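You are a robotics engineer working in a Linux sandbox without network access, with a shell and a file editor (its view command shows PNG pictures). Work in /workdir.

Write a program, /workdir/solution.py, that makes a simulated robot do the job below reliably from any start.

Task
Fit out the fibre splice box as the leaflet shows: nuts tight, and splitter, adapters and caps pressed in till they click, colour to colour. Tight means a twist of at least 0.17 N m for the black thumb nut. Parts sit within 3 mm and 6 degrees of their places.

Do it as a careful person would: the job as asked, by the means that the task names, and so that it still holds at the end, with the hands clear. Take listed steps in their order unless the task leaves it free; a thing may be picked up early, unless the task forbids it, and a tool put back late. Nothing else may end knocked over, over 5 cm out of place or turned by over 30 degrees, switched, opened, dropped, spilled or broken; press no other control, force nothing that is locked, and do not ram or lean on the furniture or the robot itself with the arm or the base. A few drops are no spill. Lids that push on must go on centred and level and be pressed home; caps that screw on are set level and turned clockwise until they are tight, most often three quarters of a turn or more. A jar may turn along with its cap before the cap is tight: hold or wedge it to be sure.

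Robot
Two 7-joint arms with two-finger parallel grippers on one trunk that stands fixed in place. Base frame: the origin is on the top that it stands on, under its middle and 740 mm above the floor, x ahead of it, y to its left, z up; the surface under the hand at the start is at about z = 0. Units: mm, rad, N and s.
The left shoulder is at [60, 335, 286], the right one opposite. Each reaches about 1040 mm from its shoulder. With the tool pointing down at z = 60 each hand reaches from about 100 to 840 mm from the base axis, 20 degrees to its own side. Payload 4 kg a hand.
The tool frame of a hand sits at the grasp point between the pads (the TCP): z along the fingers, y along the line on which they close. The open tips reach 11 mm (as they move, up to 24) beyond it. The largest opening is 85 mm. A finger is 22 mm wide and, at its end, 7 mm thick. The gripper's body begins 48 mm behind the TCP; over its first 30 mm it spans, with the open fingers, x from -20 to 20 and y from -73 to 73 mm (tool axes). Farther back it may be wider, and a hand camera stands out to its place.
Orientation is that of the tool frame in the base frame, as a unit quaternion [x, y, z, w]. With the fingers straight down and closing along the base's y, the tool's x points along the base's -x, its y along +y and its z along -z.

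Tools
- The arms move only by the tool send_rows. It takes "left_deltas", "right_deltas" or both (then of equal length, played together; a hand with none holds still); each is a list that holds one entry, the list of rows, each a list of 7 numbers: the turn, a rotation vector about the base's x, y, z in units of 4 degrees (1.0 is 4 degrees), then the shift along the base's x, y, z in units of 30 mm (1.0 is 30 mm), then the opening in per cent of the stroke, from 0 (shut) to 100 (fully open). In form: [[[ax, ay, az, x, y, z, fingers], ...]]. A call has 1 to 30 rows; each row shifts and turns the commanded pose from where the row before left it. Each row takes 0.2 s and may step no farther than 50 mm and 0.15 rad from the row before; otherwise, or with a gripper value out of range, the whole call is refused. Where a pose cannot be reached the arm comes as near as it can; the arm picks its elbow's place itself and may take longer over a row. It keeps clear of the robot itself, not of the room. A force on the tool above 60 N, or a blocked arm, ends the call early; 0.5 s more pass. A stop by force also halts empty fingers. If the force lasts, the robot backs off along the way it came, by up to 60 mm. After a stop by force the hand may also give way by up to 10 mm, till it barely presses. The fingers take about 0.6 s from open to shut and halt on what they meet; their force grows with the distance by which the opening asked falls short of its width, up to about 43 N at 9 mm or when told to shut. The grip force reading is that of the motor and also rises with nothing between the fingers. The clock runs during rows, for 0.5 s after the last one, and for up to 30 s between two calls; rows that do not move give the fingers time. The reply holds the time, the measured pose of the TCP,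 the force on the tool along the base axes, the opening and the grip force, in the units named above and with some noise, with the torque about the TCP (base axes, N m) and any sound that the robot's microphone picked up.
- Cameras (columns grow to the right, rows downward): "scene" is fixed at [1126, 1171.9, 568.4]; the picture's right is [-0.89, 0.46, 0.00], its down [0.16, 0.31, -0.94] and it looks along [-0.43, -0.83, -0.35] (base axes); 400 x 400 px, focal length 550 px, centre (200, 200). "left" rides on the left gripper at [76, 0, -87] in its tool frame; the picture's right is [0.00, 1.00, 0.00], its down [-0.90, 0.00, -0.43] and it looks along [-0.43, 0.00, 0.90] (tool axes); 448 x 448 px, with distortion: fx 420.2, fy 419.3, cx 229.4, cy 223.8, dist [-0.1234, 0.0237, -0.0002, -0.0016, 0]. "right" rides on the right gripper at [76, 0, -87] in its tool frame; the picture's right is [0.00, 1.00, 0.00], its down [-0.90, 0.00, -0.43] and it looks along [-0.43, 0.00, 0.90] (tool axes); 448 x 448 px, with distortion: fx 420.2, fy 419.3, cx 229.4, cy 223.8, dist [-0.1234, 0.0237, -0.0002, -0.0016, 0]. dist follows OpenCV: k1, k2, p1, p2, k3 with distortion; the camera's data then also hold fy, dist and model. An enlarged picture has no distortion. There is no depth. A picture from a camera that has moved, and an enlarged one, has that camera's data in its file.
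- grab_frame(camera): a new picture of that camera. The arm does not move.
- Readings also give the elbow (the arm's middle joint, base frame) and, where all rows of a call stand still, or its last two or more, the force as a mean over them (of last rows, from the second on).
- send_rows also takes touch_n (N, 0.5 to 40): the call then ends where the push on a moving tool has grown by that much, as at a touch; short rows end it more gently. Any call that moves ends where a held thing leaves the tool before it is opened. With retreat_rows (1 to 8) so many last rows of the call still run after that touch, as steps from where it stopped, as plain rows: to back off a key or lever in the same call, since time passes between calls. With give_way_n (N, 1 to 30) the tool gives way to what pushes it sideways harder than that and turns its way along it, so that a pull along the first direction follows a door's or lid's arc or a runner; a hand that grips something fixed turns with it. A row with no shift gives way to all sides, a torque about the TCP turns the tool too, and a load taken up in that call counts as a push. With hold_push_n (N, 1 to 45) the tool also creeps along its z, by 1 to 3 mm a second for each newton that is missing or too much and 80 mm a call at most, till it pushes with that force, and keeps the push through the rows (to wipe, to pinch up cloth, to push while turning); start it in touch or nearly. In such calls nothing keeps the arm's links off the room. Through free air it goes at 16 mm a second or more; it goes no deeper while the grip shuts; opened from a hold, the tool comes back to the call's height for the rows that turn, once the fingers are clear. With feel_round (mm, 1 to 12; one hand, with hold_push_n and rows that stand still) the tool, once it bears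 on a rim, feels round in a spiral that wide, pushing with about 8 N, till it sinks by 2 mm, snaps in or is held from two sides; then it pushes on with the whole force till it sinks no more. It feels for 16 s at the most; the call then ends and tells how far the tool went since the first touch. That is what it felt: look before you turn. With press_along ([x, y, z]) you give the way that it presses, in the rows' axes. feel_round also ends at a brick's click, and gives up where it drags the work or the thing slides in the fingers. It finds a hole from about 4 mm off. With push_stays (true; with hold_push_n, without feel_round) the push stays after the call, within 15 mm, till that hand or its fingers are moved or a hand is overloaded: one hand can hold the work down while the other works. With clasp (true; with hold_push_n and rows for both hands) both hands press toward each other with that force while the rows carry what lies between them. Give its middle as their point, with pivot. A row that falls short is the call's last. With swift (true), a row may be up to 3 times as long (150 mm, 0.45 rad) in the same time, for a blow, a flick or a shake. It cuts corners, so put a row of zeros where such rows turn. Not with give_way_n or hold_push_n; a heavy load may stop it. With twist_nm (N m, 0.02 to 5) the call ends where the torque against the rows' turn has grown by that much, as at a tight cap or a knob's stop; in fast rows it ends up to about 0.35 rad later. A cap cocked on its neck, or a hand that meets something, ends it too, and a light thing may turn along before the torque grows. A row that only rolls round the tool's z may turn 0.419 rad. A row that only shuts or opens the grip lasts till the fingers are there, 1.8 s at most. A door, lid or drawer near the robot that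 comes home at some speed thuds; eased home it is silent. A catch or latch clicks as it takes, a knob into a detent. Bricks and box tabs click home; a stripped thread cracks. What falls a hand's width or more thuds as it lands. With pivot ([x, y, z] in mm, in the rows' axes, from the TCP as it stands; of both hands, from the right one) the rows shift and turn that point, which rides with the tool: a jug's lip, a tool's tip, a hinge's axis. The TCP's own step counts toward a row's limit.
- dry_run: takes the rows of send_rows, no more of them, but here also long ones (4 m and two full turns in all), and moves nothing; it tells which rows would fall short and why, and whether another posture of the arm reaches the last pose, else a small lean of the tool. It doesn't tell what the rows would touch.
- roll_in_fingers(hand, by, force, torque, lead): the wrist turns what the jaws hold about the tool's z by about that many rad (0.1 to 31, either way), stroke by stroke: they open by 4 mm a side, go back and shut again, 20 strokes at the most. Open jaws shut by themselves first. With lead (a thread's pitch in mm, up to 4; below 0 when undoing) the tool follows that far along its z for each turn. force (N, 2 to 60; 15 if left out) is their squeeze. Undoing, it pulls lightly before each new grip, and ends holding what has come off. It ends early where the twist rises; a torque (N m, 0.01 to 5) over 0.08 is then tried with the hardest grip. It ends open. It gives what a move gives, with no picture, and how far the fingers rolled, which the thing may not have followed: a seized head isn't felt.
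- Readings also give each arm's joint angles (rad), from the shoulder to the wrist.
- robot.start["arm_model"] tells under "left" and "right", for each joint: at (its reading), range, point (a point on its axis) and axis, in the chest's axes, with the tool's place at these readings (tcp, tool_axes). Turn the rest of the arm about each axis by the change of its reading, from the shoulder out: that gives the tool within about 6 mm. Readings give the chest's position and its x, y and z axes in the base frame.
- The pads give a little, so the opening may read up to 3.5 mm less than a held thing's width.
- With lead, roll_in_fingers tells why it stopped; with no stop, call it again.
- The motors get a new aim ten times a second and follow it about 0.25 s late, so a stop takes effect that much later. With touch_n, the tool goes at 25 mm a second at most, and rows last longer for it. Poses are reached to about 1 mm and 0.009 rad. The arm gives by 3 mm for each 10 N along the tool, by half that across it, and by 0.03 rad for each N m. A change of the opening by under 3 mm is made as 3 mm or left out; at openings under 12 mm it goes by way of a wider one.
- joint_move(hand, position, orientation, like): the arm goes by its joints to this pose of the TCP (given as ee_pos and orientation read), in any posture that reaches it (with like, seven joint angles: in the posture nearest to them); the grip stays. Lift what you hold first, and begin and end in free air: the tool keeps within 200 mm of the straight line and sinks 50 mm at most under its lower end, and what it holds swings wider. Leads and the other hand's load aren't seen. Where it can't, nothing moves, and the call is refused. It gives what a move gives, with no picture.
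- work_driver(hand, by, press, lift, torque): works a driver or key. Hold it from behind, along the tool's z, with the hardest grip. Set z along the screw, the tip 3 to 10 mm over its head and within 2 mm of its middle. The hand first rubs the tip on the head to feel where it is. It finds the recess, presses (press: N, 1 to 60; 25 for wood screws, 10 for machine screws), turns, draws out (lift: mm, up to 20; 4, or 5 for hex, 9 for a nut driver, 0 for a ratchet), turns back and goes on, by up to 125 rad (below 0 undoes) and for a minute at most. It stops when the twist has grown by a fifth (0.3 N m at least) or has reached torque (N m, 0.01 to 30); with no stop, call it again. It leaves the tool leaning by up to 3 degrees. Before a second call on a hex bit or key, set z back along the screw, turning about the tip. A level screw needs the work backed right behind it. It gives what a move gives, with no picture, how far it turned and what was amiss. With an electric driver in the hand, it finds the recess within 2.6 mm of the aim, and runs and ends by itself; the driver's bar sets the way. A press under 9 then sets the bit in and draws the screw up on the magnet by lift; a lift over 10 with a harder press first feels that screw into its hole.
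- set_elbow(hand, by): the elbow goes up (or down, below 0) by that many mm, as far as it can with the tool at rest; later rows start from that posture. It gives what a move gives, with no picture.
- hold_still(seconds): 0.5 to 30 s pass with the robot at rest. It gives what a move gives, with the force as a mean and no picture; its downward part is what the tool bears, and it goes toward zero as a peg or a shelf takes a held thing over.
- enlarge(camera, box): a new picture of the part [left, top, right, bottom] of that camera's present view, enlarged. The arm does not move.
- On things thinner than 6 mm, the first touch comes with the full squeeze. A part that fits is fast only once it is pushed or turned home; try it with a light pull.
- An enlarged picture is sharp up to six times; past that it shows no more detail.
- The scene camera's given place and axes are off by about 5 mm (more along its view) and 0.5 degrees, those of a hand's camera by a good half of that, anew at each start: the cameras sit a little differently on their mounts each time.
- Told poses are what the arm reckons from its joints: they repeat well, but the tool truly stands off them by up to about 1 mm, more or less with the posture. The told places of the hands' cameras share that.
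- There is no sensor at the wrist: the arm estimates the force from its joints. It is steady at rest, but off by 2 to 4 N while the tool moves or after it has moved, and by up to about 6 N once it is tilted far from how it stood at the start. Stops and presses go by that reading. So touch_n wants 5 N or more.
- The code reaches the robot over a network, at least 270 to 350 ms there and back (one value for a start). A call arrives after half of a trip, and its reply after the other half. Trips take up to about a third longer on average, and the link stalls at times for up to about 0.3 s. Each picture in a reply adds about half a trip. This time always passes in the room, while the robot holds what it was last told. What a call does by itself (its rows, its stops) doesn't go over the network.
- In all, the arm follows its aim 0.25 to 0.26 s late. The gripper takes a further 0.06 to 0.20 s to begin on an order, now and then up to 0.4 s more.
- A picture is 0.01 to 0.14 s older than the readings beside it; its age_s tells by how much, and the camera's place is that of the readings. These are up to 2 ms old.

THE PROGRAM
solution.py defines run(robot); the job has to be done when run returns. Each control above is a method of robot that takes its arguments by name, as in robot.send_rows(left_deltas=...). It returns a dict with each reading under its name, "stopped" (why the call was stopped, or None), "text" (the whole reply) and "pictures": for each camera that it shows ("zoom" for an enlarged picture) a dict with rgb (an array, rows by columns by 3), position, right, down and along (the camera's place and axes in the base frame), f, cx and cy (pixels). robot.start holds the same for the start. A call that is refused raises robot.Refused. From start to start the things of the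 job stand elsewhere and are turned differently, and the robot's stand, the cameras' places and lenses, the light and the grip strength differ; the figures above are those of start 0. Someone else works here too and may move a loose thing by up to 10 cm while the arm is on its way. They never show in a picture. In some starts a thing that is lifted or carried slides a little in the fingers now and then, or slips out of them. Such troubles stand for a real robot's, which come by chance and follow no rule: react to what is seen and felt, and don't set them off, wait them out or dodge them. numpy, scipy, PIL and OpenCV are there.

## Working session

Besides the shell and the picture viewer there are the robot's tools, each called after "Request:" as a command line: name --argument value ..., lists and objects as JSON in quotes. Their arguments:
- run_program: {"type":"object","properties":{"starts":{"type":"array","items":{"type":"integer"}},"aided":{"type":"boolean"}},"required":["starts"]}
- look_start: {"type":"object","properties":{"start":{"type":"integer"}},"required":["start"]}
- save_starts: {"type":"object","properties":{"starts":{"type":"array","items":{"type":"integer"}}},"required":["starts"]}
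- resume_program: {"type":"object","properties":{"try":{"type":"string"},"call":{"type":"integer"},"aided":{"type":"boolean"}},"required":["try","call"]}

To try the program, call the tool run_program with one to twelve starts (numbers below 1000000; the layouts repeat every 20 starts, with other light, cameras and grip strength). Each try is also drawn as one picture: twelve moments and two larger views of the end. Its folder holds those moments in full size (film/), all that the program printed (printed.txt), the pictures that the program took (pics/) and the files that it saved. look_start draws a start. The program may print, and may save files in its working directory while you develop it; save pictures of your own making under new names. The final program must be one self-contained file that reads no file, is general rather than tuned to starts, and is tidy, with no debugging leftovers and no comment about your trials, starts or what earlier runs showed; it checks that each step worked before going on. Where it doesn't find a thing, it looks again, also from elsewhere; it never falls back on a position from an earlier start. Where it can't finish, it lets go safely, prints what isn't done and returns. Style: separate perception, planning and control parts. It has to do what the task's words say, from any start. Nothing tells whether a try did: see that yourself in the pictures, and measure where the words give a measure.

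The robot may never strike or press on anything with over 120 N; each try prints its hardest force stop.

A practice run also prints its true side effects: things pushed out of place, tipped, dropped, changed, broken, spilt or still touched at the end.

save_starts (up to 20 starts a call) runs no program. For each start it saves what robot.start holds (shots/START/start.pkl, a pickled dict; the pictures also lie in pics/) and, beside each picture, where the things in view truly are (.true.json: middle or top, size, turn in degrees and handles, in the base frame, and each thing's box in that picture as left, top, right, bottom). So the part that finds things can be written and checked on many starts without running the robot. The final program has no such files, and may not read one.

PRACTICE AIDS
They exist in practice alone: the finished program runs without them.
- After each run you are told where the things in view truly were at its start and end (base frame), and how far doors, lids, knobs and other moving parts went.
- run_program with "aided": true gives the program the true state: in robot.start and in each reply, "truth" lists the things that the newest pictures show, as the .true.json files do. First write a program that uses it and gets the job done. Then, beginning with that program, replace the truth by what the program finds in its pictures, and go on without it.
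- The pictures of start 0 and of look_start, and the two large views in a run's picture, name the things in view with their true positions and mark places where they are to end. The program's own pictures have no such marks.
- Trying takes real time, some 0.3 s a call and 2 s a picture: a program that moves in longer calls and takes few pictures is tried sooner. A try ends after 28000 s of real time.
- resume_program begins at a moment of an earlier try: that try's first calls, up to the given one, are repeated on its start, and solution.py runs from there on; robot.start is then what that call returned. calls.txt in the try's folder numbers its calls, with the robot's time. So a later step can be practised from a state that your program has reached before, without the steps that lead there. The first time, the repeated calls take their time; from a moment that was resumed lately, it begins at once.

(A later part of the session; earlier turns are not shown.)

```bash
cd /workdir; cat src/30_planning.py
```

```text
# ======================================================================================
# Planning
# ======================================================================================

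@dataclass(eq=False)
class Step:
    """One part of the leaflet: where it goes in the box, and how it is fixed there."""
    shape: Shape
    seat: np.ndarray    # the part's pose in the box's frame
    entry: float        # how far above its seat the part first meets the box
    fixing: str         # "lay", "press" or "screw"


def leaflet():
    steps = [Step(CASSETTES[colour], shift(*STACK, z), STUD_TOP + 6 - z, "lay")
             for colour, z in (("blue", 26), ("orange", 38), ("green", 50))]
    steps += [Step(COVER, shift(*STACK, 58), 13, "lay")]
    steps += [Step(NUT, shift(*stud, 67), 9, "screw") for stud in STUDS]
    steps += [Step(DRUM, shift(*PEG, 17), 20, "lay"), Step(SPLITTER, shift(*CRADLE, 14), 7, "press")]
    steps += [Step(GROMMET, shift(*notch, 17), 16, "lay") for notch in NOTCHES]
    steps += [Step(ADAPTERS[colour], shift(*port, PANEL_TOP + 6), 12, "press") for colour, port in PORTS.items()]
    return steps + [Step(CAPS[colour], shift(*port, PANEL_TOP + 20.5), 11, "press") for colour, port in PORTS.items()]


# ---- What an arm can reach ----

class Reach:
    """An arm's kinematics with the elbow up, which is enough to tell the poses that it can take."""

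    def __init__(self, start, hand):
        model = start["arm_model"][hand]
        chest = frame(np.array(start["chest axes"]).T, start["chest position"])
        chain = apply(chest, [*np.array(model["point"])[[1, 3, 5]], model["tcp"]])
        self.shoulder = chain[0]
        self.upper, self.fore, self.hand = np.linalg.norm(np.diff(chain, axis=0), axis=1)
        self.side = np.sign(self.shoulder[1])

    def joints(self, pose):
        """The angles of the shoulder's lift, the elbow, and the wrist's roll, bend and spin, or None."""
        x, y, z = apply(pose, (0, 0, -self.hand)) - self.shoulder
        cosine = (x * x + y * y + z * z - self.upper ** 2 - self.fore ** 2) / (2 * self.upper * self.fore)
        if abs(cosine) >= 1:
            return None
        elbow = math.acos(cosine)
        lift = math.atan2(math.hypot(x, y), z) - math.atan2(self.fore * math.sin(elbow), self.upper + self.fore * cosine)
        forearm = twist([0, 0, 0, 0, 0, math.atan2(y, x)]) @ twist([0, 0, 0, 0, lift + elbow, 0])
        wrist = forearm[:3, :3].T @ pose[:3, :3]
        return (lift, elbow, math.atan2(wrist[1, 2], wrist[0, 2]), math.acos(np.clip(wrist[2, 2], -1, 1)),
                math.atan2(-wrist[2, 1], wrist[2, 0]))

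    def strain(self, pose, spin_limit=2.65):
        """Zero for a pose that is easy to take, more near the joints' ends, and infinite beyond them."""
        joints = self.joints(pose)
        if joints is None:
            return math.inf
        lift, elbow, roll, bend, spin = joints
        spare = np.array([lift - 0.1, elbow - 0.3, 2.47 - elbow, 2.6 - abs(roll), bend - 0.2, 1.98 - bend, spin_limit - abs(spin)])
        return math.inf if spare.min() < 0 else float(np.maximum(0, 1 - spare / (0.2, 0.3, 0.15, 0.5, 0.3, 0.2, 0.6)).sum())

    def swing_and_yaw(self, pose, spin):
        """Splits a tool's turn into a lean and a yaw, and counts the yaw's full turns as the wrist's spin does."""
        axis = np.cross((0, 0, -1), pose[:3, 2])
        swing = unit(axis) * math.radians(angle_between((0, 0, -1), pose[:3, 2]))
        yaw = heading(twist([0, 0, 0, *-swing])[:3, :3] @ -pose[:3, 0])
        expected = heading(apply(pose, (0, 0, -self.hand)) - self.shoulder) + 180 - math.degrees(spin)
        return np.r_[swing, yaw + 360 * round((expected - yaw) / 360)]


# ---- Keeping clear of things ----

class Room:
    """The things that are in the way, as a cloud of points."""

    def __init__(self, things):
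        self.points = np.vstack([apply(thing.pose, thing.shape.skin) for thing in things])

    def clearance(self, thing, most=20):
        """About how near the thing comes to anything but the table, up to `most`."""
        points = apply(inverse(thing.pose), self.points)
        for solid in thing.shape.solids:
            low, high = solid.bounds
            near = points[np.all((points > low - most) & (points < high + most), axis=1)]
            if len(near):
                most = min(most, solid.depth(near).min())
            if most < 0:
                break
        return most


def lowest(thing):
    return apply(thing.pose, thing.shape.corners)[:, 2].min()


def gripper(pose, gap):
    return Thing(gripper_shape(round(gap)), pose)


def backed(pose, length):
    """The tool pose drawn back along its fingers."""
    return pose @ shift(0, 0, -length)


# ---- Routes ----

ROW_SHIFT, ROW_TURN = 45, 8


def line(start, goal, row_shift=ROW_SHIFT):
    """The poses of a straight move, one for each row."""
    change = untwist(inverse(start) @ goal)
    count = max(1, math.ceil(distance(start, goal) / row_shift), math.ceil(math.degrees(np.linalg.norm(change[3:])) / ROW_TURN))
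    return [start @ twist(change * k / count) for k in range(1, count + 1)]


def routes(reach, start, spin, goal, carried, room):
    """Ways from one pose in free air to another, the lowest first. `carried` are the things in the tool's frame."""
    def clearance(pose):
        return min(min(room.clearance(thing), lowest(thing)) for thing in (item.at(pose @ item.pose) for item in carried))

    if reach.strain(goal, 2.9) == math.inf:
        return
    first, last = reach.swing_and_yaw(start, spin), reach.swing_and_yaw(goal, reach.joints(goal)[-1])
    needed = min(15, clearance(start) - 1, clearance(goal) - 1)
    turning = np.linalg.norm(np.degrees(last[:3] - first[:3])) + abs(last[3] - first[3])
    open_place = reach.shoulder[:2] + (420, -60 * reach.side)
    for height, detour in itertools.product((0, 130, 190, 260, 340), (False, True)):
        high = [at_height(pose, max(height, pose[2, 3])) for pose in (start, goal)]
        corners = [high[0][:3, 3], *[np.r_[open_place, max(high[0][2, 3], high[1][2, 3])]] * detour, high[1][:3, 3]]
        lengths = np.r_[0, np.cumsum(np.linalg.norm(np.diff(corners, axis=0), axis=1) + 1e-6)]
        shares = np.linspace(0, 1, max(math.ceil(lengths[-1] / ROW_SHIFT), math.ceil(turning / ROW_TURN), 1) + 1)[1:]
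        across = []
        for share in shares:
            place = [np.interp(share * lengths[-1], lengths, column) for column in np.transpose(corners)]
            *swing, yaw = first + share * (last - first)
            across.append(twist([*place, *swing]) @ fingers_down(0, 0, 0, yaw))
        rise = line(start, high[0]) + [high[0]] if distance(start, high[0]) > 1 else []
        fall = [high[1]] + line(high[1], goal) if distance(goal, high[1]) > 1 else []
        poses = rise + across + fall
        if all(reach.strain(pose, 4) < math.inf for pose in poses[2:]) and all(clearance(pose) >= needed for pose in poses):
            yield poses


# ---- Grips ----

@dataclass(eq=False)
class Grip:
    tool: np.ndarray    # the tool's pose in the part's frame
    width: float
    cost: float = 0.0
    may_lean: bool = True

    @property
    def from_above(self):
        """Whether the fingers point the way that the part goes into the box, give or take a little."""
        return self.tool[2, 2] < -0.97

    def turned(self, pose):
        return replace(self, tool=pose @ self.tool)

    def leaning(self, degrees):
        """The grip leant about its closing line, with the finger tips no deeper than before."""
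        tip = finger_reach(self.width)
        lean = shift(0, 0, tip - 11 * abs(math.sin(math.radians(degrees)))) @ turn("y", degrees) @ shift(0, 0, -tip)
        return replace(self, tool=self.tool @ lean, cost=self.cost + abs(degrees) / 8)


X, Y, Z = np.eye(3)


def pinch(width, closing, approach, depth, middle=(0, 0, 0), cost=0.0, may_lean=True):
    """The two grips whose finger tips reach `depth` past `middle`, with the camera on either side."""
    origin = middle + approach * (depth - finger_reach(width))
    return [Grip(frame(np.c_[np.cross(y, approach), y, approach], origin), width, cost, may_lean) for y in (closing, -closing)]


def side_pinches(width, depth, pad_end):
    """Grips on a round part that lies on its side: one that leaves its top to the other hand, and a plain one."""
    return pinch(width, X, -Y, depth, Z * (pad_end - 11), may_lean=False) + pinch(width, X, -Y, depth, cost=0.5)


def cassette_grips():
    return [grip for offset in (0, -15, 15, -30, 30) for approach in (-Z, Z)
            for grip in pinch(56, Y, approach, 4, X * offset, abs(offset) / 15)]


GRIPS = {
    "cassette": cassette_grips(),
    "cover": pinch(12, Y, -Z, -3.5) + pinch(50, X, -Z, -3.5, cost=2),
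    "nut": pinch(24, Y, -Z, 4.5) + pinch(24, Y, -Z, -0.5, cost=2) + side_pinches(24, 8, -1.5),
    "drum": pinch(44, Y, -Z, 11) + pinch(44, Y, -Z, -2, cost=3) + side_pinches(44, 12, -1),
    "splitter": pinch(60, X, -Z, 1.5) + pinch(14, Y, -Z, 1.5, cost=1) + pinch(14, Y, Z, 7)
                + pinch(20, Z, Y, 4.5) + pinch(20, Z, -Y, 4.5) + pinch(60, X, Y, 4.5, cost=2) + pinch(60, X, -Y, 4.5, cost=2),
    "grommet": pinch(15, X, -Z, 7) + pinch(24, Y, -Z, -4.5, cost=1.5) + pinch(15, X, -Z, -3, cost=1.5)
               + pinch(24, Y, X, 5, Z * -11, may_lean=False) + pinch(15, X, -Y, 8, Z * -11, may_lean=False),
    "adapter": pinch(14, Y, -Z, -6.8, may_lean=False) + pinch(24.5, Y, -Z, 4, cost=2) + pinch(16, Y, Z, -6.8) + side_pinches(24.5, 8, 4.5),
    "cap": pinch(21, Y, -Z, 5.5) + pinch(21, Y, -Z, -0.5, cost=2) + pinch(21, Y, Z, -1.5) + side_pinches(21, 7, -1.5),
}


def spins(shape, step=15):
    """The turns about its z that leave a part looking the same."""
    return [turn("z", degrees) for degrees in range(0, 360, step if shape.round else 180)]


def grips_along(shape, direction, least_cosine):
    """The shape's grips whose fingers point about this way in its frame."""
    grips = []
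    for grip in GRIPS[shape.kind]:
        if shape.round and abs(grip.tool[2, 2]) > 0.9:
            grips += [grip.turned(turn("z", degrees)) for degrees in range(0, 180, 15)]
        elif shape.round:
            grips.append(grip.turned(turn("z", heading(direction) - heading(grip.tool[:3, 2]))))
        else:
            grips.append(grip)
    return [grip for grip in grips if grip.tool[:3, 2] @ direction > least_cosine]


def roomy_opening(room, tool, width, plays=(14, 10, 7)):
    """The opening at which the fingers best go round a part, and a cost for how tight that is."""
    best = (width + plays[-1], math.inf)
    if lowest(gripper(tool, width)) > 1.2 and room.clearance(gripper(tool, width), 1) > 0.3:
        for play in plays:
            clearance = min(room.clearance(gripper(pose, width + play), 8) for pose in (tool, backed(tool, 25)))
            cost = 3 / min(clearance, play / 2 - 1) - 0.5 if clearance > 0.3 else math.inf
            if cost < best[1]:
                best = (width + play, cost)
            if clearance >= play / 2 - 1:
                break
    return best


LOOK_BACK = 85      # how far the hand stands back from a grip to look at the part
LOOK_HEIGHT = 125   # the TCP's height for a look at the box


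def placings(reach, room, seat, shape, grip):
    """The tool poses that put the held part on its seat, with their costs, the best first."""
    found = []
    for spin in spins(shape) if grip.from_above else ():
        tool = seat @ spin @ grip.tool
        strain = reach.strain(tool) + reach.strain(at_height(tool, LOOK_HEIGHT))
        if strain < math.inf:
            found.append((strain + 0.1 * abs(reach.joints(tool)[-1]), tool))
    found.sort(key=lambda option: option[0])
    return ((cost, tool) for cost, tool in found if roomy_opening(room, tool, grip.width, (8,))[1] < 4)


def handover_grips(shape, grip):
    """The grips that the other hand can take on a held part, the best first."""
    giver = Room([gripper(grip.tool, grip.width)])
    found = []
    for other in GRIPS[shape.kind]:
        for option in [other.turned(spin) for spin in spins(shape, 90)[:2]] if shape.round else [other]:
            if option.tool[2, 2] < min(grip.tool[2, 2], 0) - 0.7:
                clearance = min(giver.clearance(gripper(backed(option.tool, back), option.width + 10), 2) for back in (0, 20, 50))
                crossed = abs(option.tool[:3, 1] @ grip.tool[:3, 1]) < 0.5
                if clearance > 0.8:
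                    found.append((option.cost + crossed + option.tool[:3, 0] @ -grip.tool[:3, 2] * 0.5, option))
    return [option for _, option in sorted(found, key=lambda pair: pair[0])]


def handover_poses(giver, taker, room, places, grip, other):
    """Poses of the part in which one arm can hand it to the other."""
    across, down = unit(grip.tool[:3, 2] - other.tool[:3, 2]), grip.tool[:3, 2] + other.tool[:3, 2]
    down = unit(down) if np.linalg.norm(down) > 0.3 else -grip.tool[:3, 0]
    axes = frame(np.c_[np.cross(-giver.side * across, -down), -giver.side * across, -down])
    for place, (yaw, pitch) in itertools.product(places, ((0, 0), (20, 0), (-20, 0), (0, -20))):
        pose = shift(*place) @ turn("z", yaw) @ turn("y", pitch) @ inverse(axes)
        tools = [(reach, backed(pose @ hold.tool, back)) for reach, hold in ((giver, grip), (taker, other)) for back in (0, LOOK_BACK)]
        if all(reach.strain(tool) < 0.8 for reach, tool in tools) and \
                all(min(room.clearance(gripper(tool, 70)), lowest(gripper(tool, 70))) >= 15 for _, tool in tools):
            yield pose


@dataclass(eq=False)
class Pick:
    hand: str
    grip: Grip
    tool: np.ndarray
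    opening: float


def picks(thing, seat, reaches, room, poses):
    """The ways to pick a part up, the best first. `poses` tells where the hands are."""
    down = thing.pose[:3, :3].T @ -Z
    queue = []
    for plain in grips_along(thing.shape, down, 0.85):
        for lean in (0, 10, -10, 20, -20, 30, -30, 40, -40) if plain.may_lean else (0,):
            grip = plain.leaning(lean)
            tool = thing.pose @ grip.tool
            tool = raised(tool, max(0, 2 - lowest(gripper(tool, grip.width))))
            for hand, reach in reaches.items():
                cost = grip.cost + reach.strain(tool) + reach.strain(backed(tool, LOOK_BACK))
                cost += angle_between(poses[hand][:3, 0], tool[:3, 0]) / 360 - reach.side * tool[1, 3] / 600
                if cost < math.inf:
                    queue.append((cost, len(queue), False, Pick(hand, replace(grip, tool=inverse(thing.pose) @ tool), tool, 0)))
    heapq.heapify(queue)
    while queue:
        cost, number, rated, pick = heapq.heappop(queue)
        if rated:
            yield pick
            continue
        pick.opening, tightness = roomy_opening(room, pick.tool, pick.grip.width)
        if tightness < math.inf:
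            if next(placings(reaches[pick.hand], room, seat, thing.shape, pick.grip), None) is None:
                cost += 2 if handover_grips(thing.shape, pick.grip) else 5
            heapq.heappush(queue, (cost + tightness, number, True, pick))


def free_places(table, room, reach):
    """Points on bare table in easy reach, the roomiest first."""
    points = np.array([(x, y * reach.side, 0) for x in range(330, 640, 20) for y in range(-120, 420, 20)], float)
    outer = cv2.distanceTransform(table.top, cv2.DIST_L2, 3) * table.STEP
    gaps = cKDTree(room.points[:, :2]).query(points[:, :2])[0]
    rooms = np.minimum(gaps, outer[table.cells(points)] - 15)
    merit = np.minimum(rooms, 70) - 0.08 * np.linalg.norm(points[:, :2] - (480, 150 * reach.side), axis=1)
    return [points[k] for k in np.argsort(-merit) if rooms[k] > 25]


def settings_down(reach, room, places, shape, grip):
    """Poses in which the held part can be set down on the table, upright where the grip allows it."""
    rests = sorted(shape.rests, key=lambda rest: (rest @ grip.tool)[2, 2] - 0.3 * (rest is UPRIGHT))
    lying = resting(shape, rests[0])
    for place in places[:60]:
        poses = [shift(*place) @ turn("z", yaw) @ lying for yaw in range(0, 360, 30)]
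        for pose in sorted(poses, key=lambda pose: reach.strain(pose @ grip.tool)):
            tool = pose @ grip.tool
            if reach.strain(tool) + reach.strain(raised(tool, LOOK_BACK)) < 1.5 and room.clearance(Thing(shape, pose)) >= 18 \
                    and room.clearance(gripper(tool, grip.width + 14)) > 6:
                yield pose
```

```bash
cd /workdir; cat src/40_control.py
```

```text
# ======================================================================================
# Control
# ======================================================================================

FULL_GAP = 85.2
TOUCH = 8   # N


class Trouble(Exception):
    """Something did not go as planned; the step may be tried again."""


class Arm:
    """One arm with its gripper and camera, and what it holds."""

    def __init__(self, robot, readings, hand):
        self.robot, self.readings, self.hand = robot, readings, hand
        self.reach, self.camera = Reach(robot.start, hand), Camera()
        self.lens = robot.start["pictures"][hand]
        axes = np.array([self.lens[name] for name in ("right", "down", "along")]).T
        self.mount = inverse(self.pose) @ frame(axes, self.lens["position"])
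        self.aim, self.opening = self.pose, self.gap
        self.shape = self.grip = None

    def reading(self, name):
        return np.array(self.readings[f"{self.hand}_{name}"], float)

    @property
    def pose(self):
        return frame(Rotation.from_quat(self.reading("orientation")).as_matrix(), self.reading("ee_pos"))

    @property
    def gap(self):
        return float(self.reading("finger_gap"))

    @property
    def held(self):
        return Thing(self.shape, self.pose @ inverse(self.grip.tool))

    def call(self, control, **arguments):
        reply = getattr(self.robot, control)(**arguments)
        self.readings.update(reply)
        return reply

    def rows(self, poses):
        rows = []
        for before, after in zip([self.aim, *poses], poses):
            change = Rotation.from_matrix(after[:3, :3] @ before[:3, :3].T).as_rotvec(degrees=True)
            rows.append([*(change / 4).tolist(), *((after - before)[:3, 3] / 30).tolist(), 100 * min(self.opening / FULL_GAP, 1)])
        return {f"{self.hand}_deltas": [rows]}

    def can_follow(self, poses):
        some = poses[::-math.ceil(len(poses) / 30)][::-1]
        try:
            return "fall short" not in self.robot.dry_run(**self.rows(some))["text"]
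        except self.robot.Refused:
            return False

    def send(self, poses, **options):
        """Moves through the poses and gives the last reply. Any stop but an asked-for touch is trouble."""
        for first in range(0, len(poses), 30):
            some = poses[first:first + 30]
            reply = self.call("send_rows", **self.rows(some), **options)
            short = "out of reach" in reply["text"]
            self.aim = self.pose if reply["stopped"] or short or "hold_push_n" in options else some[-1]
            self.check_hold()
            if short or reply["stopped"] and not options:
                raise Trouble(f"the {self.hand} arm stopped: {reply['stopped'] or 'out of reach'}")
            if reply["stopped"]:
                break
        return reply

    def check_hold(self):
        if self.shape and abs(self.gap + 1.5 - self.grip.width) > 4:
            lost, self.shape, self.grip = self.held, None, None
            raise Dropped(lost)

    def move(self, goal, row_shift=ROW_SHIFT, **options):
        return self.send(line(self.aim, goal, row_shift), **options)

    def settle(self):
        self.send([self.aim] * 2)

    def move_exactly(self, goal):
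        self.send(line(self.aim, goal, 25) + [goal] * 3)
        error = untwist(inverse(goal) @ self.pose)
        if np.linalg.norm(error[:3]) > 0.35 or np.linalg.norm(error[3:]) > 0.004:
            self.settle()
            self.aim = self.pose
            self.send([goal] * 4)

    def creep(self, goal, touch=TOUCH, row_shift=5):
        """Moves slowly, and tells whether the tool met something on the way."""
        return bool(self.send(line(self.aim, goal, row_shift) + [goal], touch_n=touch)["stopped"])

    def set_opening(self, opening):
        self.opening = opening
        self.send([self.aim])

    def take(self, shape, grip):
        self.set_opening(0)
        if abs(self.gap + 1.5 - grip.width) > 3:
            self.set_opening(min(self.gap + 12, FULL_GAP))
            raise Trouble(f"the fingers did not close on the {shape.name} as they should")
        self.shape, self.grip = shape, grip

    def let_go(self, play=8):
        width, self.shape, self.grip = self.grip.width, None, None
        self.set_opening(width + play)

    def look(self, points=None):
        """A view of the camera's whole field, or enlarged to these points."""
        size = self.lens["rgb"].shape[0]
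        box = [0, 0, size, size]
        if points is not None:
            local = apply(inverse(self.pose @ self.mount @ self.camera.correction), points)
            flat = local[:, :2] / np.maximum(local[:, 2:], 1)
            flat *= 1 + self.lens.get("dist", [0])[0] * np.minimum((flat ** 2).sum(axis=1, keepdims=True), 1)
            pixels = flat * self.lens["f"] + (self.lens["cx"], self.lens["cy"])
            side = int(np.clip(np.ptp(pixels, axis=0).max(), 80, size))
            left, top = np.clip((pixels.min(axis=0) + pixels.max(axis=0) - side) / 2, 0, size - side).astype(int).tolist()
            box = [left, top, left + side, top + side]
        picture = self.robot.enlarge(camera=self.hand, box=box)["pictures"]["zoom"]
        return View(picture, self.camera, gripper(self.pose, self.grip.width - 1 if self.grip else self.gap))


class Dropped(Trouble):
    def __init__(self, thing):
        super().__init__(f"the {thing.shape.name} left the fingers")
        self.thing = thing


def around(thing, margin):
    """The corners of a block that holds the thing with a margin."""
    low, high = thing.shape.corners.min(axis=0) - margin, thing.shape.corners.max(axis=0) + margin
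    return apply(thing.pose, list(itertools.product(*zip(low, high))))


class Job:
    """What is known of the table, and the moves that fit the parts."""

    SURVEY = ((390, 100, 180), (340, 30, 90), (590, 30, 90), (600, 300, 90), (450, 330, 150))

    def __init__(self, robot):
        readings = dict(robot.start)
        self.arms = {hand: Arm(robot, readings, hand) for hand in HANDS}
        self.steps = leaflet()
        self.box = self.table = None
        self.fixtures, self.stock, self.fitted = [], [], []

    def other(self, arm):
        return next(other for other in self.arms.values() if other is not arm)

    def contents(self):
        return [item.at(self.box.pose @ item.pose) for item in self.fitted]

    def known(self):
        return [self.box, *self.contents(), *self.fixtures]

    def room(self, without=None):
        return Room([thing for thing in self.known() + self.stock if thing is not without])

    # ---- Getting about ----

    def try_travel(self, arm, goal, opening=None, beside=False):
        """Goes to a pose in free air, if there is a way. Unless the hands are to meet, the other one makes room."""
        other = self.other(arm)
        if not beside and distance(other.pose, self.parking(other)) > 20 and not other.shape:
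            self.park(other)
        carried = [gripper(np.eye(4), max(arm.gap, opening or 0))]
        if arm.shape:
            carried.append(Thing(arm.shape, inverse(arm.grip.tool)))
        things = [gripper(other.pose, other.gap)] + (self.known() + self.stock if self.box else [])
        ways = routes(arm.reach, arm.aim, arm.reading("joint angles")[6] * arm.reach.side, goal, carried, Room(things))
        for poses in itertools.islice(ways, 4):
            if arm.can_follow(poses):
                arm.opening = opening or arm.opening
                arm.send(poses + [goal] * 2)
                return True
        return False

    def travel(self, arm, goal, opening=None, beside=False):
        if not self.try_travel(arm, goal, opening, beside):
            raise Trouble(f"the {arm.hand} hand found no way to {goal[:3, 3].round()}")

    @staticmethod
    def parking(arm):
        return fingers_down(470, 480 * arm.reach.side, 320, 120 * arm.reach.side)

    def park(self, arm):
        self.travel(arm, self.parking(arm), beside=True)

    # ---- Looking ----

    def view_from(self, arm, x, y, z, yaw):
        return [arm.look()] if self.try_travel(arm, fingers_down(x, y, z, yaw), FULL_GAP) else []

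    def survey(self):
        for arm in self.arms.values():
            arm.move(at_height(arm.aim, 340))
        views = [view for arm in self.arms.values() for x, y, yaw in self.SURVEY
                 for view in self.view_from(arm, x, y * arm.reach.side, 340, yaw * arm.reach.side)]
        box = find_box(views)
        if box is None:
            raise Trouble("the box was not found")
        self.box = box
        self.fixtures = [thing for thing in [find_board(TableMap(views), box)] if thing]
        for arm in reversed(self.arms.values()):
            self.calibrate(arm)
        self.table = TableMap(views)
        board = find_board(self.table, self.box)
        self.fixtures = [thing for thing in (board, find_rack(self.table, views, self.box, board)) if thing]
        self.stock = take_stock(views, self.table, [step.shape for step in self.steps], self.known())

    def calibrate(self, arm):
        (x, y), side = self.box.pose[:2, 3], arm.reach.side
        views = [view for dx, dy, z, yaw in ((40, 50, 190, 70), (40, -50, 190, 70), (0, 0, 160, 160), (20, 0, 190, 250))
                 for view in self.view_from(arm, x + dx, y + dy * side, z, yaw * side)]
        box = learn_camera(arm.camera, views, self.box)
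        if box is None:
            raise Trouble(f"the {arm.hand} camera did not see the box well")
        self.box = box

    def inspect(self, arm, tool, thing):
        """Looks closely at a part from both sides of a grip; gives it as it is seen, or None."""
        views = []
        for aside in (35, -35):
            if self.try_travel(arm, backed(tool, LOOK_BACK) @ shift(0, aside, 0), FULL_GAP):
                views.append(arm.look(around(thing, 16)))
        if not views:
            self.travel(arm, backed(tool, LOOK_BACK), FULL_GAP)
            views.append(arm.look(around(thing, 16)))
        return recognise(views, thing, self.known())

    def measure_held(self, arm, viewer=None):
        """Finds where the part sits in the fingers."""
        thing = fit_held(arm.look(around(arm.held, 9)), arm.held, arm.pose)
        if thing is None:
            raise Trouble(f"the {arm.shape.name} does not show in the fingers")
        arm.grip = replace(arm.grip, tool=inverse(thing.pose) @ arm.pose)

    def measure_box(self, arm):
        view = arm.look()
        others = self.contents() + ([arm.held] if arm.shape else [])
        box, support = fit([view], self.box, slack((3, 3, 0.7), (0.1, 0.1, 1)), others=others, reaches=(2.5, 1.5, 0.8, 0.5, 0.3))
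        if support < 0.5:
            raise Trouble("the box is not where it was")
        self.box = box.at(levelled(box.pose))
        return box

    # ---- Fetching a part ----

    def pick_up(self, step):
        thing = min((thing for thing in self.stock if thing.shape is step.shape), key=lambda thing: distance(thing.pose, self.box.pose))
        looked = None
        for _ in range(4):
            pick = self.choose_pick(thing, step)
            arm = self.arms[pick.hand]
            if looked and looked.hand == pick.hand and angle_between(looked.tool[:3, 0], pick.tool[:3, 0]) < 50:
                break
            seen, looked = self.inspect(arm, pick.tool, thing), pick
            if seen is None:
                raise Trouble(f"the {step.shape.name} is not where it was")
            thing.pose = seen.pose
        self.travel(arm, backed(pick.tool, 50), pick.opening)
        arm.move_exactly(backed(pick.tool, 30))
        if arm.creep(pick.tool):
            raise Trouble(f"the fingers met something on their way to the {step.shape.name}")
        arm.take(step.shape, replace(pick.grip, tool=inverse(thing.pose) @ arm.pose))
        self.stock.remove(thing)
        arm.move(raised(arm.aim, 55), 20)
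        return arm

    def choose_pick(self, thing, step):
        reaches = {hand: arm.reach for hand, arm in self.arms.items()}
        poses = {hand: arm.aim for hand, arm in self.arms.items()}
        for pick in picks(thing, self.box.pose @ step.seat, reaches, self.room(without=thing), poses):
            return pick
        raise Trouble(f"there is no way to take hold of the {thing.shape.name}")

    def hand_over(self, giver):
        """Passes the part to the other hand, which takes it from its top; gives the arm that then holds it."""
        taker, shape, room = self.other(giver), giver.shape, self.room()
        giver.settle()
        self.measure_held(giver)
        places = [place + (0, 0, 110) for place in free_places(self.table, room, giver.reach)[:40]] + [(480, 0, 200)]
        for grip in handover_grips(shape, giver.grip):
            for pose in itertools.islice(handover_poses(giver.reach, taker.reach, room, places, giver.grip, grip), 3):
                if self.try_travel(giver, pose @ giver.grip.tool) and \
                        self.try_travel(taker, backed(pose @ grip.tool, 70), FULL_GAP, beside=True):
                    break
            else:
                continue
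            self.measure_held(giver)
            thing, support = fit([taker.look(around(giver.held, 9))], giver.held, slack((1, 1, 1), (0.7, 0.7, 0.7)),
                                 others=[gripper(giver.pose, giver.grip.width - 1)])
            tool = thing.pose @ grip.tool
            taker.opening = grip.width + 10
            taker.move_exactly(backed(tool, 30))
            taker.creep(tool)
            taker.take(shape, replace(grip, tool=inverse(thing.pose) @ taker.pose))
            giver.let_go(14)
            giver.move(backed(giver.aim, 80), 25)
            return taker
        return giver

    def set_down(self, arm):
        room, shape = self.room(), arm.shape
        for pose in itertools.islice(settings_down(arm.reach, room, free_places(self.table, room, arm.reach), shape, arm.grip), 8):
            tool = pose @ arm.grip.tool
            if self.try_travel(arm, raised(tool, 55)):
                arm.move(raised(tool, 12))
                arm.creep(raised(tool, -1), 5, 3)
                self.stock.append(Thing(shape, pose))
                arm.let_go(12)
                arm.move(backed(arm.aim, 55), 25)
                return
        raise Trouble(f"there is no room to set the {shape.name} down")

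    def can_place(self, arm, step):
        return next(placings(arm.reach, self.room(), self.box.pose @ step.seat, arm.shape, arm.grip), None) is not None

    def fetch(self, step):
        """Gives the arm that holds the step's part ready to go in."""
        for _ in range(4):
            arm = self.pick_up(step)
            if not self.can_place(arm, step):
                arm = self.hand_over(arm)
            if self.can_place(arm, step):
                return arm
            self.set_down(arm)
        raise Trouble(f"the {step.shape.name} could not be turned the right way")

    # ---- Fitting a part ----

    def put(self, arm, step):
        for _, tool in itertools.islice(placings(arm.reach, self.room(), self.box.pose @ step.seat, arm.shape, arm.grip), 4):
            if self.try_travel(arm, at_height(tool, LOOK_HEIGHT)):
                break
        else:
            raise Trouble(f"the {step.shape.name} could not be brought over its place")
        seat = inverse(self.box.pose) @ tool @ inverse(arm.grip.tool)
        self.measure_held(arm)
        goal = self.measure_box(arm).pose @ seat @ arm.grip.tool
        arm.move_exactly(raised(goal, step.entry + 4))
        arm.creep(raised(goal, -2), row_shift=4)
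        print("left", round(arm.pose[2, 3] - goal[2, 3], 1))
        if step.fixing == "press":
            for force in (15, 30, 45):
                reply = arm.send([arm.aim] * 6, hold_push_n=force, press_along=[0, 0, -1])
                print("  press", force, round(arm.pose[2, 3] - goal[2, 3], 1))
                if "click" in reply["text"]:
                    break
            arm.move(raised(goal, 0))
        if step.fixing == "screw":
            arm.shape = arm.grip = None
            for _ in range(4):
                reply = arm.call("roll_in_fingers", hand=arm.hand, by=31, force=30, torque=0.22, lead=1.25)
                print("  roll", round(arm.pose[2, 3] - goal[2, 3], 1))
                if reply["stopped"] or "twist" in reply["text"]:
                    break
            arm.aim, arm.opening = arm.pose, arm.gap
        else:
            arm.let_go()
        arm.move(backed(arm.aim, 60), 25)
        self.fitted.append(Thing(step.shape, step.seat))


def run(robot):
    job = Job(robot)
    job.survey()
    for step in job.steps:
        print(step.shape.name)
        job.put(job.fetch(step), step)
    for arm in job.arms.values():
        job.park(arm)
```

```bash
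cd /workdir; cat dev/debug.py dev/build.sh dev/lib.py dev/show.py dev/t2.py dev/t3.py; ls runs
```

```text
# ---- dev only ----
import pickle as _pk, time as _tm, traceback as _tb, builtins as _bi
_LOG=open('log.txt','w'); _CALLS=[0]
np.set_printoptions(precision=2,suppress=True,linewidth=200)
def _log(*a): _bi.print(*a,file=_LOG,flush=True)
def print(*a): _log('##',*a); _bi.print(*a)
def _ps(p): return f'({p[0,3]:.1f},{p[1,3]:.1f},{p[2,3]:.1f} y{heading(p[:3,0]):.1f} z{p[:3,2].round(2)})'
class _Proxy:
    def __init__(s,r): s._r=r; s.start=r.start; s.Refused=r.Refused
    def __getattr__(s,name):
        def f(**k):
            _CALLS[0]+=1
            r=getattr(s._r,name)(**k)
            if name=='enlarge': return r
            if name=='dry_run':
                if 'every row' not in r['text']: _log(_CALLS[0],'dry',r['text'])
                return r
            h=k.get('hand') or ('left' if 'left_deltas' in k else 'right')
            extra=[l for l in r['text'].split('\n') if not l.startswith(('left_','right_','chest','clock')) and 'joints allow' not in l]
            n=len(k[h+'_deltas'][0]) if h+'_deltas' in k else name
            _log(_CALLS[0],f"{r['clock']:.0f}s",h[0],n,{a:b for a,b in k.items() if 'deltas' not in a and a!='hand'} or '',r[h+'_ee_pos'],'F',r[h+'_wrist_force'],'gap',r[h+'_finger_gap'],r[h+'_grip_force'],*extra)
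            return r
        return f
_look=Arm.look
def _look2(self,points=None):
    v=_look(self,points); v.n=_CALLS[0]
    _pk.dump(dict(rgb=cv2.imencode('.png',v.rgb.astype(np.uint8))[1],told=v.told,f=v.focal,c=v.centre,cor=v.camera.correction,hue=v.camera.table_hue,tool=v.gripper.pose,gap=self.grip.width-1 if self.grip else self.gap,hand=self.hand),_VF); _pk.dump(v.n,_VF); _VF.flush()
    return v
_VF=open('views.pk','wb'); Arm.look=_look2
_FF=open('fits.pk','wb')
def _wrap(name,show):
    g=globals()[name]
    def f(*a,**k):
        r=g(*a,**k); show(r,*a,**k); return r
    globals()[name]=f
def _rec(tag,views,before,after,others=()):
    _pk.dump((tag,[v.n for v in views],before.shape.name,before.pose,after.pose if after else None,[(t.shape.name,t.pose) for t in others]),_FF); _FF.flush()
def _d(a,b,axes):
    e=untwist(inverse(frame(axes,a.pose[:3,3]))@b.pose@inverse(a.pose)@frame(axes,a.pose[:3,3])); return f'{e[:3].round(1)} {np.degrees(e[3:]).round(1)}'
def _s1(r,views,e,known,*a): _log('   recognise',[v.n for v in views],e.shape.name,r and _ps(r.pose),r and _d(e,r,np.eye(3))); _rec('rec',views,e,r,known)
def _s2(r,v,t,tool,*a): _log('   held',v.n,r and _d(t,r,tool[:3,:3])); _rec('held',[v],t,r)
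def _s3(r,*a): _log('   stock',len(r),[(t.shape.name,t.pose[:3,3].round().tolist()) for t in r]); _pk.dump([(t.shape.name,t.pose) for t in list(r)+list(a[3])],open('stock.pk','wb'))
_wrap('recognise',_s1); _wrap('fit_held',_s2); _wrap('take_stock',_s3)
_wrap('learn_camera',lambda r,c,*a:_log('   camera',untwist(c.correction)*[1,1,1,57.3,57.3,57.3],r and _ps(r.pose)))
_fit=fit
def fit(views,thing,*a,**k):
    r=_fit(views,thing,*a,**k); who=_tb.extract_stack(limit=2)[0].name
    if who in('measure_box','hand_over','fit_held','fit_offered','check_seated'):
        _log('     fit',who,views[0].n,_d(thing,r[0],np.eye(3)),f'support {r[1]:.2f}')
        if who!='fit_held': _rec(who,views,thing,r[0])
    return r
_run=run
def run(robot):
    t=_tm.time()
    try: _run(_Proxy(robot))
    except Exception: _log(_tb.format_exc()); _bi.print(_tb.format_exc()[-600:])
    _log('real',round(_tm.time()-t),'cpu',round(_tm.process_time()))
#!/bin/bash
cd /workdir
if [ "$1" = final ]; then cat src/*.py > solution.py; else cat src/*.py dev/debug.py $1 > solution.py; fi
python3 -c "import ast;ast.parse(open('solution.py').read())" && wc -l solution.py
import glob,json,pickle,time,sys
for _f in sorted(glob.glob('/workdir/src/*.py')): exec(compile(open(_f).read(),_f,'exec'))
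np.set_printoptions(precision=2,suppress=True,linewidth=200)
def truth(s):
    d={}
    for f in glob.glob(f'/workdir/shots/{s%20}/pics/*.true.json'):
        for t in json.load(open(f))['things']: d[(t['name'],tuple(t['centre']))]=t
    return list(d.values())
MOUNT={h:frame(np.array([[0,1,0],[-0.9022,0,-0.4313],[-0.4313,0,0.9022]]).T,p) for h,p in (('left',(75.6,0.05,-86.05)),('right',(76.05,-1.2,-86.15)))}
def mkview(c,h,cam,gap=85):
    v=View(c,cam,None); v.gripper=Thing(gripper_shape(gap),v.told@inverse(MOUNT[h])); v.h=h; return v
def draw(v,things,k=1,others=()):
    o=cv2.resize(v.rgb.astype(np.uint8),None,fx=k,fy=k,interpolation=cv2.INTER_CUBIC)
    for t in things:
        if t is None: continue
        for u in v.project(outline(v,t,others)[0]): cv2.circle(o,tuple(np.round(((u+0.5)*k-0.5)*8).astype(int)),6,(255,0,255),-1,cv2.LINE_AA,3)
    return o
PAL=np.array([(200,170,110),(255,255,255),(128,128,128),(0,0,0),(0,0,255),(0,200,0),(255,0,0),(255,255,0),(255,128,0),(90,0,90)],np.uint8)
def save(ims,cols,sc=1,f='/workdir/pics/z.png'):
    ims=[cv2.resize(i,None,fx=sc,fy=sc,interpolation=cv2.INTER_AREA) for i in ims]
    h=max(i.shape[0] for i in ims); w=max(i.shape[1] for i in ims)
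    W=np.zeros((h*((len(ims)+cols-1)//cols),w*cols,3),np.uint8)
    for k,i in enumerate(ims): W[h*(k//cols):h*(k//cols)+i.shape[0],w*(k%cols):w*(k%cols)+i.shape[1]]=i
    cv2.imwrite(f,W[...,::-1])
def ps(p): return f'({p[0,3]:.1f},{p[1,3]:.1f},{p[2,3]:.1f} y{heading(p[:3,0]):.1f} z{p[:3,2].round(2)})'
ALL=[*CASSETTES.values(),COVER,NUT,NUT,DRUM,SPLITTER,GROMMET,GROMMET,*ADAPTERS.values(),*CAPS.values()]
SH={x.name:x for x in ALL+[BOX,BOARD,RACK]}
def rundir(r): return sorted(glob.glob(f'/workdir/runs/{r}*'))[0]
def stream(f):
    with open(f,'rb') as F:
        while 1:
            try: yield pickle.load(F)
            except Exception: return
def loadviews(r):
    it=stream(rundir(r)+'/views.pk'); out={}; cams={}
    for d in it:
        n=next(it); t=d['told']; cams[d['hand']]=cam=cams.get(d['hand']) or Camera(); cam.correction,cam.table_hue=d['cor'],d['hue']
        v=View(dict(right=t[:3,0],down=t[:3,1],along=t[:3,2],position=t[:3,3],f=d['f'],cx=d['c'][0]+.5,cy=d['c'][1]+.5,rgb=np.zeros((448,448,3),np.uint8)),cam,Thing(gripper_shape(round(d['gap'])),d['tool']))
        del v.rgb; v.png=d['rgb']; v.n=n; v.hand=d['hand']; out[n]=v
    return out
View.rgb=cached_property(lambda s:cv2.imdecode(s.png,1).astype(np.float32)); View.rgb.__set_name__(View,'rgb')
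def loadfits(r): return [(tag,ns,Thing(SH[n],a),b is not None and Thing(SH[n],b) or None,[Thing(SH[m],p) for m,p in o]) for tag,ns,n,a,b,o in stream(rundir(r)+'/fits.pk')]
from lib import *
r=sys.argv[1]; V=loadviews(r); F=loadfits(r); ims=[]
for n in map(int,sys.argv[4:]):
    t=[f[3] or f[2] for f in F if n in f[1]]; im=draw(V[n],t); cv2.putText(im,str(n),(2,14),0,0.5,(255,0,255)); ims.append(im)
save(ims,int(sys.argv[2]),float(sys.argv[3]))
from lib import *
import os
ALL=[*CASSETTES.values(),COVER,NUT,NUT,DRUM,SPLITTER,GROMMET,GROMMET,*ADAPTERS.values(),*CAPS.values()]
def tname(n): return n.replace('splice ','').replace('bulkhead ','').replace('sealing ','').replace('cable ','').replace('slack fibre ','').replace('cassette cover','cover')
def setup(s):
    d=pickle.load(open(glob.glob(f'../runs/0*_start{s}/views.pkl')[-1] if 0 else f'../runs/009_start{s}/views.pkl','rb')); cams={h:Camera() for h in HANDS}
    vs=[mkview(c,h,cams[h]) for h,t,c in d]; sv=[v for v,x in zip(vs,d) if x[1]=='survey']
    f=f'/tmp/setup{s}.pkl'
    if not os.path.exists(f):
        box=find_box(sv)
        for h in HANDS: b=learn_camera(cams[h],[v for v,x in zip(vs,d) if x[0]==h and x[1]=='cal'],box)
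        tm=TableMap(sv); board=find_board(tm,b); rack=find_rack(tm,sv,b,board)
        pickle.dump(([(cams[h].correction,cams[h].table_hue) for h in HANDS],b.pose,board.pose,rack.pose),open(f,'wb'))
    c,b,board,rack=pickle.load(open(f,'rb'))
    for h,x in zip(HANDS,c): cams[h].correction,cams[h].table_hue=x
    return sv,TableMap(sv),[Thing(BOX,b),Thing(BOARD,board),Thing(RACK,rack)]
if __name__=='__main__':
  ims=[]
  for s in map(int,sys.argv[1:]):
    sv,tm,known=setup(s); t0=time.time(); st=take_stock(sv,tm,ALL,known); o=[]
    pickle.dump([(t.shape.name,t.pose) for t in st+known],open(f'/tmp/stock{s}.pkl','wb'))
    for t in st:
        tr=[x for x in truth(s) if tname(x['name'])==t.shape.name]
        e=min([np.linalg.norm(np.array(x['centre'][:2])-t.pose[:2,3]) for x in tr]) if tr else -1
        rest=int(np.argmax([r[2,:3]@t.pose[2,:3] for r in t.shape.rests]))
        if e>2.5 or t.merit<0.6 or rest: o.append(f'{t.shape.name} e{e:.1f} m{t.merit:.2f} r{rest}')
        if t.shape in (SPLITTER,):
            v=min(sv,key=lambda v:np.linalg.norm(v.project(t.pose[:3,3])-(224,170))); u=np.clip(v.project(t.pose[:3,3]).astype(int)-40,0,367); w=np.s_[u[1]*2:u[1]*2+160,u[0]*2:u[0]*2+160]
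            ims+=[draw(v,st,2)[w],cv2.resize(PAL[v.labels],None,fx=2,fy=2,interpolation=0)[w]]
    print(s,len(st),round(time.time()-t0),'missing',[x.name for x in set(ALL) if ALL.count(x)>sum(t.shape is x for t in st)],o)
  save(ims,6)
from t2 import *
SH={x.name:x for x in ALL+[BOX,BOARD,RACK]}
for s in map(int,sys.argv[1:]):
    st=[Thing(SH[n],p) for n,p in pickle.load(open(f'/tmp/stock{s}.pkl','rb'))]; start=pickle.load(open(f'../shots/{s}/start.pkl','rb'))
    R={h:Reach(start,h) for h in HANDS}; box=[t for t in st if t.shape is BOX][0]; poses={h:fingers_down(460,400*R[h].side,300,90*R[h].side) for h in HANDS}
    sv,tm,known=setup(s); o=[]; t0=time.time()
    for step in leaflet():
        t=[t for t in st if t.shape is step.shape and not hasattr(t,'done')][0]; st.remove(t); room=Room(st); seat=box.pose@step.seat
        pk=next(picks(t,seat,R,room,poses),None)
        if pk is None: o.append(f'{t.shape.name} NOPICK {ps(t.pose)}')
        else:
            lean=angle_between(pk.tool[:3,2],-Z); d=''
            if next(placings(R[pk.hand],room,seat,t.shape,pk.grip),None) is None:
                hg=handover_grips(t.shape,pk.grip); pl=free_places(tm,room,R[pk.hand]); oh=HANDS[1-HANDS.index(pk.hand)]
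                if hg:
                    hp=next(handover_poses(R[pk.hand],R[oh],room,[p+(0,0,110) for p in pl[:40]],pk.grip,hg[0]),None)
                    d='H' if hp is not None and next(placings(R[oh],room,seat,t.shape,hg[0]),None) else 'H-FAIL'
                    if t.shape is SPLITTER: o.append(f'station {hp is not None and hp[:3,3]}')
                else: d='R' if next(settings_down(R[pk.hand],room,pl,t.shape,pk.grip),None) is not None else 'R-FAIL'
            if lean>5 or d not in('','H') or pk.opening-pk.grip.width<10 or pk.grip.cost>0.4: o.append(f'{t.shape.name} {pk.hand[0]} lean{lean:.0f} w{pk.grip.width} play{pk.opening-pk.grip.width} {d}')
        n=Thing(t.shape,seat); n.done=1; st.append(n)
    print(s,round(time.time()-t0),o)
002_start1
003_start0
004_start0
005_start0
006_start0
007_start0
008_start2
008_start5
009_start1
009_start10
009_start13
009_start14
009_start18
009_start19
009_start2
009_start5
009_start7
009_start9
010_start0
011_start0
012_start0
013_start0
```

View /workdir/start0/pics/000_scene.png

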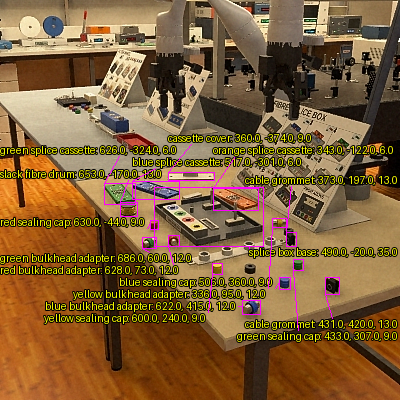

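```bash
cd /workdir; cut -c1-260 runs/012_start0/log.txt | sed -n 50,100p; cd dev; python3 show.py 012 3 1 67 70 80
```

```text
94 166s r 4  [487.6, -258.4, 71.2] F [1.3, -3.0, -1.1] gap 70.0 0.1
95 168s r 4  [488.0, -258.9, 51.5] F [-1.0, -2.3, -2.0] gap 70.0 0.1
96 169s r 2  [488.0, -258.9, 51.5] F [-1.1, -2.4, -2.0] gap 70.0 0.1
97 171s r 4  [488.5, -259.0, 52.1] F [-0.1, -1.1, -0.5] gap 70.0 0.1
98 173s r 7 {'touch_n': 8} [488.1, -258.4, 21.7] F [-0.2, -2.7, -2.0] gap 70.0 0.1
99 175s r 1  [488.2, -258.3, 21.9] F [-0.9, -2.4, -1.4] gap 56.0 41.9
100 177s r 3  [488.0, -258.2, 77.5] F [0.4, -2.2, -0.8] gap 56.0 42.8
101 178s r 2  [488.1, -258.5, 77.1] F [-1.2, -2.7, -1.0] gap 56.0 42.1
     fit fit_held 102 [-0.   0.9 -0.2] [ 0.  -0.1  0.4] support 0.76
   held 102 [-0.  -0.9  0.2] [ 0.   0.1 -0.4]
104 180s r 3  [489.3, -260.4, 78.0] F [0.0, -1.9, -2.5] gap 56.0 43.1
105 182s r 1  [489.9, -260.2, 34.4] F [1.1, -1.6, -1.1] gap 56.0 42.8
106 184s r 6 {'touch_n': 5} [490.1, -259.8, 22.0] F [0.7, -1.0, 1.4] gap 56.0 42.8
107 185s r 1  [490.1, -259.9, 21.9] F [0.8, -1.6, -0.6] gap 68.0 0.0
108 186s r 3  [489.0, -260.3, 77.0] F [-1.1, -1.8, -3.2] gap 68.0 0.0
110 189s r 4  [490.1, -295.2, 106.9] F [-0.5, -0.9, -2.6] gap 84.8 0.1
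113 191s r 4  [489.7, -224.6, 107.0] F [-0.7, -1.6, -0.8] gap 84.8 0.1
   recognise [111, 114] blue cassette (489.6,-259.8,5.5 y-0.1 z[ 0.  0. -1.]) [-0.4  0.2 -0.5] [ 0.  -0.1 -0.1]
116 196s r 4  [489.4, -259.7, 72.0] F [-0.1, -0.2, -0.6] gap 70.0 0.0
117 198s r 4  [489.6, -260.2, 51.6] F [0.1, -2.7, -2.0] gap 70.0 0.0
118 199s r 2  [489.6, -260.2, 51.7] F [-0.1, -2.9, -2.2] gap 70.0 0.0
119 201s r 4  [489.7, -259.3, 51.5] F [0.1, -2.2, -2.6] gap 70.0 0.0
120 203s r 7 {'touch_n': 8} [489.6, -259.1, 21.9] F [-1.0, -1.4, 0.1] gap 70.0 0.1
121 205s r 1  [489.6, -259.1, 22.0] F [-0.6, -1.1, 0.3] gap 56.0 43.0
122 206s r 3  [489.3, -259.6, 77.7] F [1.4, -2.3, -0.6] gap 56.0 42.9
123 208s r 2  [489.6, -259.6, 77.3] F [1.0, -2.3, -1.3] gap 56.0 42.9
     fit fit_held 124 [-0.2  1.  -0.4] [ 0.  -0.1 -0.1] support 0.78
   held 124 [-0.2 -1.   0.4] [0.  0.1 0.1]
126 210s r 3  [490.2, -259.7, 77.8] F [-0.1, 0.0, -3.7] gap 56.0 42.7
127 211s r 1  [490.1, -260.5, 34.6] F [0.4, -2.2, -0.5] gap 56.0 42.3
128 213s r 6 {'touch_n': 5} [490.1, -259.8, 22.2] F [-0.9, -1.3, 0.1] gap 56.0 43.1
129 214s r 1  [490.1, -259.9, 22.0] F [2.1, -2.1, -1.4] gap 68.0 0.0
130 216s r 3  [490.1, -259.9, 77.2] F [-0.1, -2.4, 0.7] gap 68.0 0.0
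132 218s r 4  [490.0, -294.5, 106.8] F [-0.2, -1.0, -1.1] gap 84.8 0.1
135 220s r 4  [489.8, -224.3, 106.5] F [-0.4, -2.0, -1.4] gap 84.8 0.1
   recognise [133, 136] blue cassette (491.1,-259.8,5.4 y-0.2 z[ 0.  0. -1.]) [ 1.1  0.2 -0.6] [ 0.  -0.1 -0.2]
138 225s r 4  [490.5, -259.6, 71.7] F [0.4, -1.0, -0.8] gap 70.0 0.1
139 227s r 4  [490.6, -259.7, 52.1] F [0.8, -3.3, -1.7] gap 70.0 0.0
140 228s r 2  [490.7, -259.7, 52.1] F [0.9, -3.3, -1.7] gap 70.0 0.0
141 230s r 4  [490.7, -259.7, 52.1] F [0.7, -3.2, -1.6] gap 70.0 0.0
142 232s r 7 {'touch_n': 8} [490.7, -259.9, 21.4] F [-1.2, -1.2, -0.4] gap 70.0 0.1
143 234s r 1  [491.0, -259.8, 21.7] F [0.7, -1.3, -0.6] gap 56.0 43.2
144 236s r 3  [491.2, -259.3, 76.7] F [0.7, -1.2, -1.9] gap 56.0 42.6
145 237s r 2  [491.5, -259.5, 76.4] F [0.4, -0.9, -1.2] gap 56.0 42.3
     fit fit_held 146 [-0.   0.1 -0.3] [ 0.  -0.1  0.1] support 0.76
   held 146 [-0.  -0.1  0.3] [ 0.   0.1 -0.1]
148 239s r 3  [489.6, -259.7, 77.2] F [-0.1, -0.9, -1.1] gap 56.0 42.3
149 240s r 1  [489.3, -260.3, 33.8] F [-1.7, -2.0, -3.0] gap 56.0 43.2
150 243s r 6 {'touch_n': 5} [489.9, -259.7, 22.4] F [-1.5, -1.2, 0.1] gap 56.0 43.0 stopped in row 6 (right hand): the force on the tool changed by as much as was asked; the commanded pose now lies on the row's line, as far along as the tool got
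151 244s r 1  [489.9, -259.8, 22.4] F [-1.0, -1.0, -1.0] gap 68.0 0.0
152 245s r 3  [489.8, -260.4, 77.6] F [1.2, -0.7, -1.2] gap 68.0 0.2
```

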